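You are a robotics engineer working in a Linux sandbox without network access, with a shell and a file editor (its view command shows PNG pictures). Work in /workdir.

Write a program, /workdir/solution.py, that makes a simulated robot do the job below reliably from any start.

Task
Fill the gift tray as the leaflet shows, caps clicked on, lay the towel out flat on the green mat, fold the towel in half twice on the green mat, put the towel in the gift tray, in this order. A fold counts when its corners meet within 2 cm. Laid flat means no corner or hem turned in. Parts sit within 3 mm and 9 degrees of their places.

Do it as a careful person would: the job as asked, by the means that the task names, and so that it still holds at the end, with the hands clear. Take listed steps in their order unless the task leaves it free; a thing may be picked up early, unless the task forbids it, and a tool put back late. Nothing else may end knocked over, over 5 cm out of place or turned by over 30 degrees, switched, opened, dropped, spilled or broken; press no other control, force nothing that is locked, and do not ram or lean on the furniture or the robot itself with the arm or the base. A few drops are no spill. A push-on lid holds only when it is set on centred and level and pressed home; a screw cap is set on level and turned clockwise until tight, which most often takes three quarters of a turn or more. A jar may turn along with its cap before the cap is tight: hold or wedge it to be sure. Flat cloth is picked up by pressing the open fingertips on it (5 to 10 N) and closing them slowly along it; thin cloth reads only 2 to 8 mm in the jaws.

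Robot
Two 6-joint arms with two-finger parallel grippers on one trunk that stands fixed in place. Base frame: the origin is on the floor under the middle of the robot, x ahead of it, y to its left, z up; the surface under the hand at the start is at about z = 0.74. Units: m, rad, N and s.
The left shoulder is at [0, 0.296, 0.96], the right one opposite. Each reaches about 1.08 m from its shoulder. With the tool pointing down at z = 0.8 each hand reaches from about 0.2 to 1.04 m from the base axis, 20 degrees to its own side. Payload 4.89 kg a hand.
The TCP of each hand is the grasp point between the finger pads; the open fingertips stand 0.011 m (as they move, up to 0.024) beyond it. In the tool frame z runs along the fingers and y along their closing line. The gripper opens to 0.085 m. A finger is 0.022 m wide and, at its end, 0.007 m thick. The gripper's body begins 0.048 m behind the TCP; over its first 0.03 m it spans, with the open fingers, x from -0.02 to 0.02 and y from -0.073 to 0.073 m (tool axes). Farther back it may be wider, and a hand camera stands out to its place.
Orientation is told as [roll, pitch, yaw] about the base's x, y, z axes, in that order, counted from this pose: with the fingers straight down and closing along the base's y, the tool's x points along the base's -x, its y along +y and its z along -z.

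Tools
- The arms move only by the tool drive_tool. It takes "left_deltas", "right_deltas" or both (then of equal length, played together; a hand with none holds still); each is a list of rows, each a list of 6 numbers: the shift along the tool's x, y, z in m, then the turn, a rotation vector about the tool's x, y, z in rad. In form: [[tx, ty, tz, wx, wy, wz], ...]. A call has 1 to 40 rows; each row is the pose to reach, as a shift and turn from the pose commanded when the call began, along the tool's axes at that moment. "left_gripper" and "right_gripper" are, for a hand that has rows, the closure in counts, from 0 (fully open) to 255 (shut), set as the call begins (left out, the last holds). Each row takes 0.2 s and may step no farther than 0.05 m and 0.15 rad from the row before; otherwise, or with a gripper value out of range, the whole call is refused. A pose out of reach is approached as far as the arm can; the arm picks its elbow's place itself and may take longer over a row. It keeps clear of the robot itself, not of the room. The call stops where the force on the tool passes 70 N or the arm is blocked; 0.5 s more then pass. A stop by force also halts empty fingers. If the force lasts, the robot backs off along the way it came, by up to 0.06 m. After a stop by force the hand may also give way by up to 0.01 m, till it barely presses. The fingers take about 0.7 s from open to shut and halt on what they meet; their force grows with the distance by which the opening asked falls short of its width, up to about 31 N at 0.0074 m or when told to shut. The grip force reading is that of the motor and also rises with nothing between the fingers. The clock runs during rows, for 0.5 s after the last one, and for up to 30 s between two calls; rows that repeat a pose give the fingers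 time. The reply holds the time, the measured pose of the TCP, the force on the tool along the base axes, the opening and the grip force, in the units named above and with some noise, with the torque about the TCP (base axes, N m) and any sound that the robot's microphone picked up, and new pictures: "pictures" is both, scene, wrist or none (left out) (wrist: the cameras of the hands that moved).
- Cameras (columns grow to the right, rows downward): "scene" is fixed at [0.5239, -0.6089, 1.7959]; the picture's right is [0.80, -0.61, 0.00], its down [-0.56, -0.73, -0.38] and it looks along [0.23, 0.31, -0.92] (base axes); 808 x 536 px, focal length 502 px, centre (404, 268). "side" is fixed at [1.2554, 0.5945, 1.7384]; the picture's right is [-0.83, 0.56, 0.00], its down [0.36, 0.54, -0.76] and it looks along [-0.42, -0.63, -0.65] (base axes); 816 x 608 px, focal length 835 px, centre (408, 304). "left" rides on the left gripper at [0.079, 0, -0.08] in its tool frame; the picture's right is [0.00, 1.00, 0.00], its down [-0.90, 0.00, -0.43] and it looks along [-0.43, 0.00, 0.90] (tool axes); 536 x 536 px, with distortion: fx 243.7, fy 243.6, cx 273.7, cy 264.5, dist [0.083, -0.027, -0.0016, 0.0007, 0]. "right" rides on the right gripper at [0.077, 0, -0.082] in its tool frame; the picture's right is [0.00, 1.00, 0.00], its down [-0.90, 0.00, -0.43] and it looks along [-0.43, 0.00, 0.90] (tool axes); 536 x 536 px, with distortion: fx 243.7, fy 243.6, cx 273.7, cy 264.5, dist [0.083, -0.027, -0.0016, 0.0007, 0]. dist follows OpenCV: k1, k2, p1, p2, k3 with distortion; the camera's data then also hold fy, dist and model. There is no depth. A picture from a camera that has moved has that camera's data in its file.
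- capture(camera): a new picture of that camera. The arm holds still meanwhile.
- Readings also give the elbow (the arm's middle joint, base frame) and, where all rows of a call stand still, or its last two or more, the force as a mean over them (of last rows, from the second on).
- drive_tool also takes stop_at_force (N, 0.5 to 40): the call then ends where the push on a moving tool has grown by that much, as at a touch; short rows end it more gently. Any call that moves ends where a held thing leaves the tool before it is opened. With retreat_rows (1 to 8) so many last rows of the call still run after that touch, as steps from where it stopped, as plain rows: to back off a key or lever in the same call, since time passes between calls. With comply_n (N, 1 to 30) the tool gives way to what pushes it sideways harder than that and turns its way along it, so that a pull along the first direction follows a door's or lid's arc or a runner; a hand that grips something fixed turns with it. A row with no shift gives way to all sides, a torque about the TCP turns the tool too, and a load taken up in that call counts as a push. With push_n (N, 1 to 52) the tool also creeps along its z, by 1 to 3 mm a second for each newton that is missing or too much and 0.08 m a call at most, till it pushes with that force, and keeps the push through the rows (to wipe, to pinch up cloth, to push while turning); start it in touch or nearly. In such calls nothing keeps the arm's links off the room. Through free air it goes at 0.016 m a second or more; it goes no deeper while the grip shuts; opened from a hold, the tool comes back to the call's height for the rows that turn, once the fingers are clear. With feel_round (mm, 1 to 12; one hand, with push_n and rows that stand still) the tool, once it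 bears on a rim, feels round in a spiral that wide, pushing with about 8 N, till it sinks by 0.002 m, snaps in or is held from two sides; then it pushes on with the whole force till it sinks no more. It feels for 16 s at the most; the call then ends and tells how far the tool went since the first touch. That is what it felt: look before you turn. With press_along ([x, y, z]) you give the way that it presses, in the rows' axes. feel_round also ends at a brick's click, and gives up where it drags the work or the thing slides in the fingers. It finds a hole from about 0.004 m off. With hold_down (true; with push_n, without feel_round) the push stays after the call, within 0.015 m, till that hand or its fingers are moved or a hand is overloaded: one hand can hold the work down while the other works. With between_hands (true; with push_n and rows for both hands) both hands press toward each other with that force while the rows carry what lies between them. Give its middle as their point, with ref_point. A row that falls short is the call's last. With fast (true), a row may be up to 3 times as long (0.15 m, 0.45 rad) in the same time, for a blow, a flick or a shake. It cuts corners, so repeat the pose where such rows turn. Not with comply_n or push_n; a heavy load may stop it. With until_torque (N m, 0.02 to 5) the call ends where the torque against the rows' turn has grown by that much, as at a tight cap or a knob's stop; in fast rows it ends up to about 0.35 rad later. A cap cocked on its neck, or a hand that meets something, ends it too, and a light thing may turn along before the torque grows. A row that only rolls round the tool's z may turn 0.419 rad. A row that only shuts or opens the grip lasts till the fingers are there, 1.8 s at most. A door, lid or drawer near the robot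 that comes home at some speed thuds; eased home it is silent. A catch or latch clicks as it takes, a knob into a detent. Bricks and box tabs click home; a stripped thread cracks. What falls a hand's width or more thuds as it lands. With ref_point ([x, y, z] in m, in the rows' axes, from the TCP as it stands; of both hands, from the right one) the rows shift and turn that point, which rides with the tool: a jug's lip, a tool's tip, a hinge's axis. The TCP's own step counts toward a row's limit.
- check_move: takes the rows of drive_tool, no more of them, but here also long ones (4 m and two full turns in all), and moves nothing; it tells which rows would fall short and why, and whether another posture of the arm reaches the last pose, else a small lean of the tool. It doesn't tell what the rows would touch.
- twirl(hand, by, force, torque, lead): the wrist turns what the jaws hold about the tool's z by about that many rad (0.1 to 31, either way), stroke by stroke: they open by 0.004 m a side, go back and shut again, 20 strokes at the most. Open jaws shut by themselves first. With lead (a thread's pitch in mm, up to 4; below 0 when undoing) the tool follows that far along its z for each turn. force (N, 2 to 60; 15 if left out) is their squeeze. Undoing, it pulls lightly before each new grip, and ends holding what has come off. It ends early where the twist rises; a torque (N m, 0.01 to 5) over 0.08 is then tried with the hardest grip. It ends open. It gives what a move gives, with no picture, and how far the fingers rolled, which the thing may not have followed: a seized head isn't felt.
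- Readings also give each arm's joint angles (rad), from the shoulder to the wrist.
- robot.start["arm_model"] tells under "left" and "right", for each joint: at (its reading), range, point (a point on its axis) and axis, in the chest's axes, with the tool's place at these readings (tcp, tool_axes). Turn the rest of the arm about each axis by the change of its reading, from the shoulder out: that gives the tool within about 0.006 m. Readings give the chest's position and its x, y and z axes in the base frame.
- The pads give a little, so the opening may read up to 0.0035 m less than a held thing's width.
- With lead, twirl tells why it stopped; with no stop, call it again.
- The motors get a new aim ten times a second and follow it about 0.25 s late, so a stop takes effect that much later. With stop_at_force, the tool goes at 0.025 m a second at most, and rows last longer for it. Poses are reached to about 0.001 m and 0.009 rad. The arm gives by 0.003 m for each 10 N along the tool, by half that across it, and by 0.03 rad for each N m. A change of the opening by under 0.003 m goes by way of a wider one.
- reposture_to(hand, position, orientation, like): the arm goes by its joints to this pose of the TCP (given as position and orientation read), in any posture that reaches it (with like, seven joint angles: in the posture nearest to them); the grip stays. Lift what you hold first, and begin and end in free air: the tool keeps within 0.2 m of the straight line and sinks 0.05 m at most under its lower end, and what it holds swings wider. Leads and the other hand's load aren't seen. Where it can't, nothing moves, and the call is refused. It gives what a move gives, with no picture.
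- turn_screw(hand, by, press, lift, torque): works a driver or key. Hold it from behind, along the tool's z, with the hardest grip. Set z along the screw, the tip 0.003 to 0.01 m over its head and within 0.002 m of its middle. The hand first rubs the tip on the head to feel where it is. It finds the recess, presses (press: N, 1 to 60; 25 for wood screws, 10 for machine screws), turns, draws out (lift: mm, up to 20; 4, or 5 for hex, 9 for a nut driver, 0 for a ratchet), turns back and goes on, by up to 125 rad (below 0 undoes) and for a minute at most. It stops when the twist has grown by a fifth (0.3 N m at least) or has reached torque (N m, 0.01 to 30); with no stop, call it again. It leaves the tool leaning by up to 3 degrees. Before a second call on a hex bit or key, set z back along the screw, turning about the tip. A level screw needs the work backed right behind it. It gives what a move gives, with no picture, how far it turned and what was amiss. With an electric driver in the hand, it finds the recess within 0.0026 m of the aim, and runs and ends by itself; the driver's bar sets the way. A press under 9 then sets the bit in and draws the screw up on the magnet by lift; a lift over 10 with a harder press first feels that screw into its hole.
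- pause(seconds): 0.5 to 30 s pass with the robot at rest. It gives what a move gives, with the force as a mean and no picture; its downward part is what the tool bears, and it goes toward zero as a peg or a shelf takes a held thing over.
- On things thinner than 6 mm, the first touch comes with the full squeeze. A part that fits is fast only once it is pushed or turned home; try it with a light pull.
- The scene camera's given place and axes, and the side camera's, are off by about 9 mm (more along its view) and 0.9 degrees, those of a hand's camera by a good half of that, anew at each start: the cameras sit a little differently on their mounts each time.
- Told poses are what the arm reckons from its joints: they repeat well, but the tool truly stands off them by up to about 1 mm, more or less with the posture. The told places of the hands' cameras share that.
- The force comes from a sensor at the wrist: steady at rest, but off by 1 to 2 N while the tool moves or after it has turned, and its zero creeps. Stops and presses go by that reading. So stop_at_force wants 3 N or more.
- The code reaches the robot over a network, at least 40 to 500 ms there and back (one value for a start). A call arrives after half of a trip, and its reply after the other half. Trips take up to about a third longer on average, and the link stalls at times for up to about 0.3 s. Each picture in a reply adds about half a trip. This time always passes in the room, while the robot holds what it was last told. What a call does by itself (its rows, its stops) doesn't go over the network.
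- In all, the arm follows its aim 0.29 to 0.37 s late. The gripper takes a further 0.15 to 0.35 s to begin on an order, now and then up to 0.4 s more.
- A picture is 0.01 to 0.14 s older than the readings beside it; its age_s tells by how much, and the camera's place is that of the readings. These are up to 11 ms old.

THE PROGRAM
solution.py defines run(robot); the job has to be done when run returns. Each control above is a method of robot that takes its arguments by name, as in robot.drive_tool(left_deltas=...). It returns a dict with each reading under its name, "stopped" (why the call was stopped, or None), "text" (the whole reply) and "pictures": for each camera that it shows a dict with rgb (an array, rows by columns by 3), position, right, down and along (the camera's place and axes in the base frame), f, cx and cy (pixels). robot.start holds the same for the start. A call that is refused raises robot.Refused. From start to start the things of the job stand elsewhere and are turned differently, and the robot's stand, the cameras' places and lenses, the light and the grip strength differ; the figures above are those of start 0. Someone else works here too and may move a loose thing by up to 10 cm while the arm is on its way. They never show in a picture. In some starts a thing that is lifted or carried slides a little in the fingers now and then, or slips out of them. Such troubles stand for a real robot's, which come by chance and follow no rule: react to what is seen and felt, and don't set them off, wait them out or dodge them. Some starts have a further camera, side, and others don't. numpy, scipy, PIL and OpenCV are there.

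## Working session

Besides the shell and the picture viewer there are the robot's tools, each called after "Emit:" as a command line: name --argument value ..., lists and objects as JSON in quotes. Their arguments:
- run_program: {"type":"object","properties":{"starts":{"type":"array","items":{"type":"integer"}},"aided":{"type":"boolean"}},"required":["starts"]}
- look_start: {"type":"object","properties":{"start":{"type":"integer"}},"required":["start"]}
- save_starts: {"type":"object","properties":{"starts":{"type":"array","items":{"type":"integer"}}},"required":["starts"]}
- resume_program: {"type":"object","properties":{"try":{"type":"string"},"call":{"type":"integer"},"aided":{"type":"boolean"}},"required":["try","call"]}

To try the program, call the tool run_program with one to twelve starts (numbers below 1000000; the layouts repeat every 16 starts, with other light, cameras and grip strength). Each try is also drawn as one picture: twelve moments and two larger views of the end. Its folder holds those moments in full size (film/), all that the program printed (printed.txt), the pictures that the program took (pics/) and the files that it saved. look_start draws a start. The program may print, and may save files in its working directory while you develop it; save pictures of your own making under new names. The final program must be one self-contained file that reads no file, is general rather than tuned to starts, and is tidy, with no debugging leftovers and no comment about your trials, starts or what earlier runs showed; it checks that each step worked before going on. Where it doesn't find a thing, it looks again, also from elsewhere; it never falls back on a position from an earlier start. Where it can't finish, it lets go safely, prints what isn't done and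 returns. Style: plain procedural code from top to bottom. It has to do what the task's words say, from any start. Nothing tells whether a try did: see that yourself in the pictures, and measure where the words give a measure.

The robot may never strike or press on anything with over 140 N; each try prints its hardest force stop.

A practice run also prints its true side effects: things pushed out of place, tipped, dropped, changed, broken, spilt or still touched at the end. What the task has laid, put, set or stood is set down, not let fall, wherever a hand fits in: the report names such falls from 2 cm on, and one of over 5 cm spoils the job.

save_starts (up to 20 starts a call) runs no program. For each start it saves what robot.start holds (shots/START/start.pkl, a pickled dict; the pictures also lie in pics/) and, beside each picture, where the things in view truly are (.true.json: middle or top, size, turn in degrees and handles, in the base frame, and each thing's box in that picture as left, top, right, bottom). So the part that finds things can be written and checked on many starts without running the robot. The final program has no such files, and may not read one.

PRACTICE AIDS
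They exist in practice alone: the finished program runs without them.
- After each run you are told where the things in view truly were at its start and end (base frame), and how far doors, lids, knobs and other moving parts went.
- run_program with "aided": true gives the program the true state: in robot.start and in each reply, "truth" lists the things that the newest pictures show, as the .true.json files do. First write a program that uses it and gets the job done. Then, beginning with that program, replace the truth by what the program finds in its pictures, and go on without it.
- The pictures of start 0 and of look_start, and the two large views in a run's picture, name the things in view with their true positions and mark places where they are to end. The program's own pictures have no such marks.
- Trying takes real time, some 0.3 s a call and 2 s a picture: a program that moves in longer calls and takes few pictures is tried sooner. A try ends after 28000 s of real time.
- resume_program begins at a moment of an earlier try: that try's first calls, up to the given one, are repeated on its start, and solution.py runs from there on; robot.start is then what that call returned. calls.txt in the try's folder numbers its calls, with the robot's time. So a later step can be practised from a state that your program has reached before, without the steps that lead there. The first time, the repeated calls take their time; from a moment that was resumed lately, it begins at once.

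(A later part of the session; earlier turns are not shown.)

View /workdir/v/a.png

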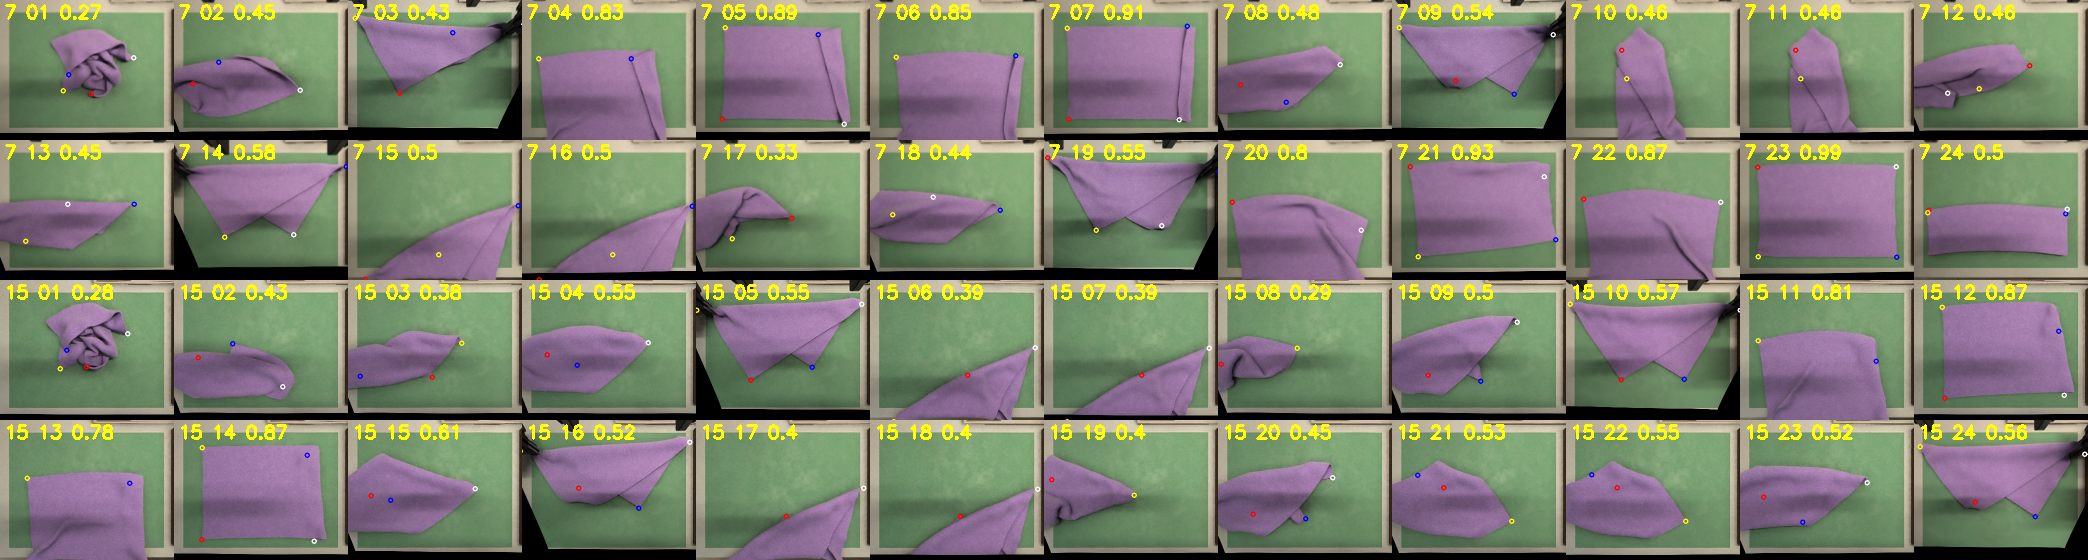

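```bash
cd /workdir && ls && wc -l src/*.py
```

```text
__pycache__
build.sh
fo.py
ld.py
lg.sh
lint.py
mont.py
pe.py
pics
rs.py
runs
shots
sm.py
solution.py
spread.py
src
start0
t1.py
t10.py
t11.py
t12.py
t2.py
t3.py
t4.py
t5.py
t6.py
t7.py
t8.py
t9.py
tops.py
tune.py
v
vis.py
   240 src/camera.py
    51 src/dev.py
    44 src/e1.py
    16 src/e2.py
    20 src/e3.py
    32 src/e4.py
    18 src/e5.py
    27 src/e6.py
    47 src/e7.py
    57 src/e8.py
   170 src/fill.py
   180 src/find.py
   126 src/grasp.py
   201 src/motion.py
    10 src/rs.py
   188 src/shapes.py
   357 src/towel.py
   340 src/towel_old.py
  2124 total
```

```bash
cd /workdir && cat src/motion.py src/camera.py
```

```text
import functools
import math

import cv2
import numpy as np
from scipy import fft, ndimage, optimize, spatial
from scipy.spatial.transform import Rotation

# ---------------------------------------------------------------- geometry

TABLE = 0.74
UP = np.array([0.0, 0.0, 1.0])
TOOL_DOWN = np.diag([-1.0, 1.0, -1.0])
HANDS = ("left", "right")
CAMERA_PLACE = np.array([0.078, 0.0, -0.081])
MAT_SIZE = np.array([0.35, 0.47])

state = {}


class GiveUp(Exception):
    """A step could not be finished."""


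def vec(*values):
    return np.array(values, float)


def unit(v):
    return np.asarray(v, float) / (np.linalg.norm(v) + 1e-12)


def norm(v):
    return float(np.linalg.norm(v))


def wrap(angle, period=2 * math.pi):
    return (angle + period / 2) % period - period / 2


def heading(angle):
    return vec(math.cos(angle), math.sin(angle), 0.0)


def bearing(v):
    return math.atan2(v[1], v[0])


def at_height(point, z):
    return vec(point[0], point[1], z)


def turn(rotation_vector):
    return Rotation.from_rotvec(rotation_vector).as_matrix()


def turn_between(a, b):
    """Rotation vector, in base axes, that takes the axes a to the axes b."""
    return Rotation.from_matrix(b @ a.T).as_rotvec()


def hand_axes(yaw=0.0, lean=0.0):
    """Tool axes with a level closing line; a positive lean points the fingers away from the camera's side."""
    return turn(UP * yaw) @ turn([0.0, -lean, 0.0]) @ TOOL_DOWN


def tip_length(opening):
    """How far the fingertips stand beyond the TCP; they swing on an arc as they close."""
    return float(np.interp(opening, [0.0, 0.009, 0.025, 0.045, 0.065, 0.085],
                           [0.0238, 0.0241, 0.0236, 0.0214, 0.0175, 0.0108]))


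def counts(opening):
    return int(np.clip(round(255 * (1 - opening / 0.085)), 0, 255))


# ---------------------------------------------------------------- what the arms can reach

def arm_posture(hand, point, axes):
    """Heading of the arm, spare length of the arm, angle of the last joint and place of the first wrist joint."""
    side = 1.0 if hand == "left" else -1.0
    shoulder = vec(0.06, 0.42 * side, 0.96)
    wrist = point - 0.242 * axes[:, 2] - shoulder
    direction = bearing(wrist) + side * math.asin(min(1.0, 0.134 / norm(wrist[:2])))
    across = heading(direction + math.pi / 2)
    link = unit(np.cross(axes[:, 2], across))
    first_wrist = wrist - 0.1 * link
    first_wrist -= across * (first_wrist @ across)
    roll = math.atan2(link @ axes[:, 1], -link @ axes[:, 0])
    return direction, 0.817 - norm(first_wrist), roll, first_wrist + shoulder


def in_reach(hand, point, axes, spare=0.008):
    _, length, roll, first_wrist = arm_posture(hand, point, axes)
    return length > spare and abs(roll) < 2.98 and first_wrist[2] > TABLE + 0.11


def tilt_and_yaw(hand, point, axes):
    """Split tool axes into a tilt off the plumb line and a yaw that the last joint can take."""
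    swing = np.cross(-UP, axes[:, 2])
    tilt = unit(swing) * math.atan2(norm(swing), -axes[2, 2])
    direction = arm_posture(hand, point, axes)[0]
    return tilt, direction + wrap(bearing(-(turn(-tilt) @ axes)[:, 0]) - direction)


# ---------------------------------------------------------------- moving the arms

def note(reply):
    state["reply"] = reply
    return reply


def reading(hand, name):
    return np.array(state["reply"][hand + "_" + name], float)


def measured(hand):
    return reading(hand, "position"), Rotation.from_euler("xyz", reading(hand, "orientation")).as_matrix() @ TOOL_DOWN


def opening(hand):
    return float(reading(hand, "opening"))


def aim(hand):
    """The pose that the hand was last told to take."""
    return state["aim"][hand]


def drive(poses, grips=None, **options):
    """Play absolute poses, one per row, as calls of drive_tool; ends early when a call is stopped."""
    length = len(next(iter(poses.values())))
    for first in range(0, length, 40):
        arguments = dict(options)
        for hand, rows in poses.items():
            p0, r0 = aim(hand)
            arguments[hand + "_deltas"] = [
                [float(x) for x in np.r_[r0.T @ (p - p0), r0.T @ turn_between(r0, r)]] for p, r in rows[first:first + 40]]
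            if grips and hand in grips:
                arguments[hand + "_gripper"] = grips[hand]
        reply = note(state["robot"].drive_tool(**arguments))
        for hand, rows in poses.items():
            p, r = rows[first:first + 40][-1]
            seen_p, seen_r = measured(hand)
            yielded = reply["stopped"] or "push_n" in options or "comply_n" in options
            lost = norm(seen_p - p) > 0.006 or norm(turn_between(seen_r, r)) > 0.04
            state["aim"][hand] = (seen_p, seen_r) if yielded or lost else (p, r)
        if reply["stopped"]:
            break
    return reply


def straight_rows(paths, step=0.045, turn_step=0.13):
    """Rows in straight lines through the poses of each hand, all hands in step; the first pose is left out."""
    def coordinates(hand, point, axes):
        point = np.asarray(point, float)
        tilt, yaw = tilt_and_yaw(hand, point, axes)
        return np.r_[point, tilt, yaw]

    rows = {hand: [] for hand in paths}
    stops = np.array([[coordinates(hand, *pose) for pose in path] for hand, path in paths.items()]).swapaxes(0, 1)
    for here, legs in zip(stops, np.diff(stops, axis=0)):
        count = int(max(max(norm(leg[:3]) / step, norm(leg[3:]) / turn_step) for leg in legs)) + 1
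        for hand, start, leg in zip(paths, here, legs):
            rows[hand] += [(c[:3], turn(c[3:6]) @ hand_axes(c[6])) for c in np.linspace(start, start + leg, count + 1)[1:]]
    return rows


def travel(paths, step=0.045, turn_step=0.13, rest=0, grips=None, **options):
    """Take the hands through their waypoints and hold them for some rows at the last."""
    rows = straight_rows({hand: [aim(hand)] + list(path) for hand, path in paths.items()}, step, turn_step)
    return drive({hand: rows[hand] + rows[hand][-1:] * rest for hand in paths}, grips, **options)


def move(hand, point, axes=None, grip=None, **options):
    axes = aim(hand)[1] if axes is None else axes
    return travel({hand: [(point, axes)]}, grips=None if grip is None else {hand: grip}, **options)


def shift(hand, offset, **options):
    return move(hand, aim(hand)[0] + offset, **options)


def set_grip(hand, grip, rows=5, **options):
    return drive({hand: [aim(hand)] * rows}, {hand: grip}, **options)


def begin(robot):
    state.clear()
    state.update(robot=robot, reply=robot.start, mount={}, flip={})
    state["aim"] = {hand: measured(hand) for hand in HANDS}


def stretched_to(hand, point, axes, spare=0.025):
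    """These axes, tilted away from the shoulder just as far as the arm needs to get to the point."""
    across = heading(arm_posture(hand, point, axes)[0] + math.pi / 2)
    for tilt in np.arange(0.0, 1.2, 0.04):
        tilted = turn(-across * tilt) @ axes
        if arm_posture(hand, point, tilted)[1] > spare:
            break
    return tilted


# ---------------------------------------------------------------- cameras

def make_view(picture, hand=None):
    """A picture with its camera; a hand camera is corrected by the measured error of its mount."""
    axes = np.column_stack([picture["right"], picture["down"], picture["along"]]).astype(float)
    u, _, vt = np.linalg.svd(axes)
    view = {"rgb": np.asarray(picture["rgb"]), "hand": hand,
            "told": (np.array(picture["position"], float), u @ vt),
            "focal": vec(picture["f"], picture.get("fy", picture["f"])), "centre": vec(picture["cx"], picture["cy"]),
            "dist": np.array(picture.get("dist", np.zeros(5)), float)}
    if hand:
        view["tool"], view["opening"] = measured(hand), opening(hand)
    return mounted(view, state.get("mount", {}).get(hand, np.zeros(6)))


def mounted(view, error):
    place, axes = view["told"]
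    return dict(view, place=place + axes @ error[:3], axes=axes @ turn(error[3:6]))


def project(view, points):
    local = (np.asarray(points, float) - view["place"]) @ view["axes"]
    depth = np.maximum(local[..., 2], 1e-3)
    x, y = np.clip(local[..., 0] / depth, -1.6, 1.6), np.clip(local[..., 1] / depth, -1.6, 1.6)
    k1, k2, p1, p2, k3 = view["dist"]
    r2 = x * x + y * y
    capped = np.minimum(r2, 2.6)
    radial = 1 + capped * (k1 + capped * (k2 + capped * k3))
    bent = np.stack([x * radial + 2 * p1 * x * y + p2 * (r2 + 2 * x * x),
                     y * radial + p1 * (r2 + 2 * y * y) + 2 * p2 * x * y], axis=-1)
    return bent * view["focal"] + view["centre"]


def rays(view, pixels):
    matrix = np.array([[view["focal"][0], 0, view["centre"][0]], [0, view["focal"][1], view["centre"][1]], [0, 0, 1]])
    flat = cv2.undistortPointsIter(np.asarray(pixels, float).reshape(-1, 1, 2), matrix, view["dist"], None, None,
                                   (cv2.TERM_CRITERIA_COUNT, 20, 0)).reshape(-1, 2)
    directions = np.column_stack([flat, np.ones(len(flat))]) @ view["axes"].T
    return directions / np.linalg.norm(directions, axis=1, keepdims=True)


def on_plane(view, pixels, z):
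    directions = rays(view, pixels)
    return view["place"] + directions * ((z - view["place"][2]) / directions[:, 2])[:, None]


def sample(image, pixels):
    """Bilinear lookup of a two-dimensional array of pixel places."""
    pixels = pixels.astype(np.float32)
    return cv2.remap(image, pixels[..., 0], pixels[..., 1], cv2.INTER_LINEAR, borderMode=cv2.BORDER_CONSTANT)


def plan_grid(middle, half_x, half_y, z, cell):
    """Points of a level grid; rows run along x and columns along y."""
    x, y = np.meshgrid(np.arange(-half_x, half_x, cell), np.arange(-half_y, half_y, cell), indexing="ij")
    return np.stack([x + middle[0], y + middle[1], np.full_like(x, z)], axis=-1)


def look(camera):
    reply = state["robot"].capture(camera=camera)
    state["reply"]["truth"] = reply.get("truth")
    return make_view(reply["pictures"][camera], camera if camera in HANDS else None)


def look_from(hand, point, axes, **options):
    reply = move(hand, point, axes, rest=2, pictures="wrist", **options)
    return make_view(reply["pictures"][hand], hand)


def viewpoint(hand, target, distance, yaw, lean=0.0):
    """A tool pose whose camera has the target in the part of its picture that the fingers leave free."""
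    axes = hand_axes(yaw, lean)
    for _ in range(3):
        sight = axes @ unit([-0.1, 0.0, 1.0])
        point = target - sight * distance - axes @ CAMERA_PLACE
        axes = stretched_to(hand, point, axes)
    return point, axes


def gripper_boxes(width):
    """The gripper as boxes (lowest corner, highest corner) in tool axes, for a given opening."""
    inner, tip = width / 2, tip_length(width)
    knuckle = 0.06 + 0.013 * width / 0.085
    boxes = [((-0.02, -0.04, -0.08), (0.02, 0.04, -0.048)), ((-0.04, -0.04, -0.15), (0.04, 0.04, -0.072))]
    finger = [((-0.011, inner, tip - 0.038), (0.011, inner + 0.0075, tip)),
              ((-0.008, inner, tip - 0.038), (0.008, inner + 0.014, tip - 0.02)),
              ((-0.014, inner, tip - 0.054), (0.014, inner + 0.031, tip - 0.038)),
              ((-0.02, min(inner, 0.02), -0.08), (0.02, (inner + 0.031 + knuckle) / 2, tip - 0.05)),
              ((-0.014, 0.02, -0.1), (0.014, knuckle, -0.048))]
    for low, high in finger:
        boxes += [(low, high), ((low[0], -high[1], low[2]), (high[0], -low[1], high[2]))]
    return [(np.array(low), np.array(high)) for low, high in boxes]


def box_points(low, high, spacing):
    grids = [np.linspace(a, b, int((b - a) / spacing) + 2) for a, b in zip(low, high)]
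    points = np.stack(np.meshgrid(*grids, indexing="ij"), axis=-1).reshape(-1, 3)
    return points[((points == low) | (points == high)).any(axis=1)]


def free_pixels(view, margin=5):
    """Where the picture shows the room and not the camera's own gripper."""
    free = np.ones(view["rgb"].shape[:2], np.uint8)
    if view["hand"]:
        point, axes = view["tool"]
        for low, high in gripper_boxes(view["opening"]):
            points = box_points(low, high, 0.01) @ axes.T + point
            points = points[(points - view["place"]) @ view["axes"][:, 2] > 0.01]
            cv2.fillConvexPoly(free, cv2.convexHull(project(view, points).round().astype(np.int32)), 0)
    free[:2], free[-2:], free[:, :2], free[:, -2:] = 0, 0, 0, 0
    return cv2.erode(free, cv2.getStructuringElement(cv2.MORPH_ELLIPSE, (2 * margin + 1, 2 * margin + 1)))


def colour_ratios(rgb, blur=1.0):
    """Logarithms of red over green and of blue over green, which shade leaves as they are."""
    logs = np.log(cv2.GaussianBlur(rgb.astype(np.float32), (0, 0), blur) + 6)
    return logs[..., 0] - logs[..., 1], logs[..., 2] - logs[..., 1]


def largest_patch(mask):
    count, labels, stats, _ = cv2.connectedComponentsWithStats(mask.astype(np.uint8), connectivity=4)
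    return labels == 1 + np.argmax(stats[1:, cv2.CC_STAT_AREA]) if count > 1 else np.zeros(mask.shape, bool)


def find_edges(view, image, free, points, tangents, reach, signed=False):
    """Seek the clearest step in the image across each piece of a model edge.

    Returns the pixels found, the normals that were searched along and the strength of each step.
    With signed, only steps down toward the right of the tangent, as seen from above, count.
    """
    pixels = project(view, points)
    along = project(view, points + tangents * 0.001) - pixels
    along /= np.linalg.norm(along, axis=1, keepdims=True) + 1e-9
    normals = np.column_stack([-along[:, 1], along[:, 0]])
    offsets = np.arange(-reach - 1, reach + 1.01, 0.5)
    line = pixels[:, None] + normals[:, None] * offsets[None, :, None]
    profile = sum(sample(image, line + along[:, None] * side) for side in (-1.5, 0.0, 1.5)) / 3
    profile = profile.reshape(len(points), len(offsets), -1)
    step = profile[:, :-4] - profile[:, 4:]
    step = step[..., 0] if signed else np.linalg.norm(step, axis=2)
    offsets = offsets[2:-2]
    best = np.argmax(step * (1 - 0.3 * (offsets / reach) ** 2), axis=1)
    inner = np.clip(best, 1, len(offsets) - 2)
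    before, peak, after = (step[np.arange(len(points)), inner + k] for k in (-1, 0, 1))
    fine = 0.25 * (after - before) / np.maximum(2 * peak - before - after, 1e-6)
    usable = (best == inner) & (np.abs(fine) < 0.75) & sample(free, line).all(axis=1)
    found = pixels + normals * (offsets[inner] + np.clip(fine, -0.75, 0.75))[:, None]
    return found, normals, np.where(usable, peak, 0.0)


def outline(corners, spacing, trim=0.0):
    """Points and tangents along a closed polygon, leaving out a stretch at each corner."""
    points, tangents = [], []
    for a, b in zip(corners, np.roll(corners, -1, axis=0)):
        steps = np.linspace(trim, norm(b - a) - trim, max(2, int(norm(b - a) / spacing)))
        points += [a + unit(b - a) * s for s in steps]
        tangents += [unit(b - a)] * len(steps)
    return np.array(points), np.array(tangents)


def rectangle(middle, half_x, half_y, yaw=0.0):
    """Corners, counter-clockwise from above."""
    return np.array([middle + heading(yaw) * half_x * i + heading(yaw + math.pi / 2) * half_y * j
                     for i, j in ((1, 1), (-1, 1), (-1, -1), (1, -1))])


# ---------------------------------------------------------------- the mat, and the cameras' mounts measured on it

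def park(hand):
    return move(hand, vec(0.42, 0.42 if hand == "left" else -0.6, 1.06), hand_axes())


def on_mat(x, y, z=TABLE):
    middle, yaw = state["mat"]
    return at_height(middle + turn(UP * yaw) @ vec(x, y, 0), z)


def rough_mat(view):
    """Middle and yaw of the green mat in one picture, or None."""
    grid = plan_grid((0.8, 0.0), 0.45, 0.7, TABLE, 0.004)
    red, blue = colour_ratios(view["rgb"])
    green = ((red < -0.17) & (blue < -0.15)).astype(np.uint8) * free_pixels(view)
    patch = largest_patch(cv2.morphologyEx(sample(green, project(view, grid)), cv2.MORPH_OPEN, np.ones((3, 3))))
    if patch.sum() < 2000:
        return None
    middle, sides, angle = cv2.minAreaRect(grid[patch][:, :2].astype(np.float32))
    if np.abs(np.sort(sides) - MAT_SIZE).max() > 0.05:
        return None
    return vec(*middle, TABLE), wrap(math.radians(angle), math.pi / 2)


def fit_mount(views, middle, yaw):
    """Fit the error of a camera's mount, and the mat, to the mat's edges in that camera's pictures."""
    images = [cv2.GaussianBlur(v["rgb"].astype(np.float32), (0, 0), 0.8) @ np.float32([-0.5, 1, -0.5]) for v in views]
    frees = [free_pixels(v, 22) for v in views]
    square, sides = outline(rectangle(np.zeros(3), 1.0, 1.0), 0.025, 0.03)

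    def border(x):
        axes = turn(UP * x[9])
        return (square * vec(x[10], x[11], 0) / 2) @ axes.T + x[6:9], sides @ axes.T

    def errors(x):
        points = border(x)[0]
        misses = [np.sum((project(mounted(v, x), points[good]) - found) * normals, axis=1)
                  for v, (good, found, normals) in zip(views, edges)]
        return np.concatenate(misses + [(x - guess) / spread])

    guess = np.r_[np.zeros(6), middle, yaw, MAT_SIZE]
    spread = np.r_[[0.01] * 3, [0.02] * 3, 0.05, 0.05, 0.0005, 0.1, 0.002, 0.002]
    x = guess
    for reach in (36, 16, 7, 3, 3):
        edges = []
        for view, image, free in zip(views, images, frees):
            found, normals, strength = find_edges(mounted(view, x), image, free, *border(x), reach, signed=True)
            good = strength > 5
            edges.append((good, found[good], normals[good]))
        fit = optimize.least_squares(errors, x, x_scale=spread, loss="soft_l1", f_scale=reach / 10)
        x = fit.x
    return x, float(np.median(np.abs(fit.fun))), len(fit.fun)


def calibrate(hand):
    """Measure how the hand's camera sits on its mount, by looking at the mat from several sides."""
    middle, yaw = state["mat"]
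    side = 1.0 if hand == "left" else -1.0
    corner = middle + turn(UP * yaw) @ (vec(-MAT_SIZE[0], side * MAT_SIZE[1], 0) / 2)
    between = (middle + corner) / 2
    plan = [(between, 0.42, 0.0, 0.0), (between, 0.36, 1.3, -0.25), (corner, 0.2, 2.2, 0.0), (corner, 0.22, 0.9, 0.4),
            (corner, 0.2, 0.0, -0.35), (corner, 0.22, -0.9, 0.4), (corner, 0.2, -2.2, 0.0), (between, 0.36, -1.3, -0.25)]
    views = [look_from(hand, *viewpoint(hand, target, distance, angle - 0.3 * side, lean), grip=0)
             for target, distance, angle, lean in plan]
    x, miss, count = fit_mount(views, middle, yaw)
    print("calib", hand, "[" + " ".join("%.4f" % a for a in x) + "]", miss, count)
    if miss > 0.8 or count < 200:
        return False
    state["mount"][hand] = x[:6]
    state["mat"] = at_height(x[6:9], TABLE), x[9]
    return True
```

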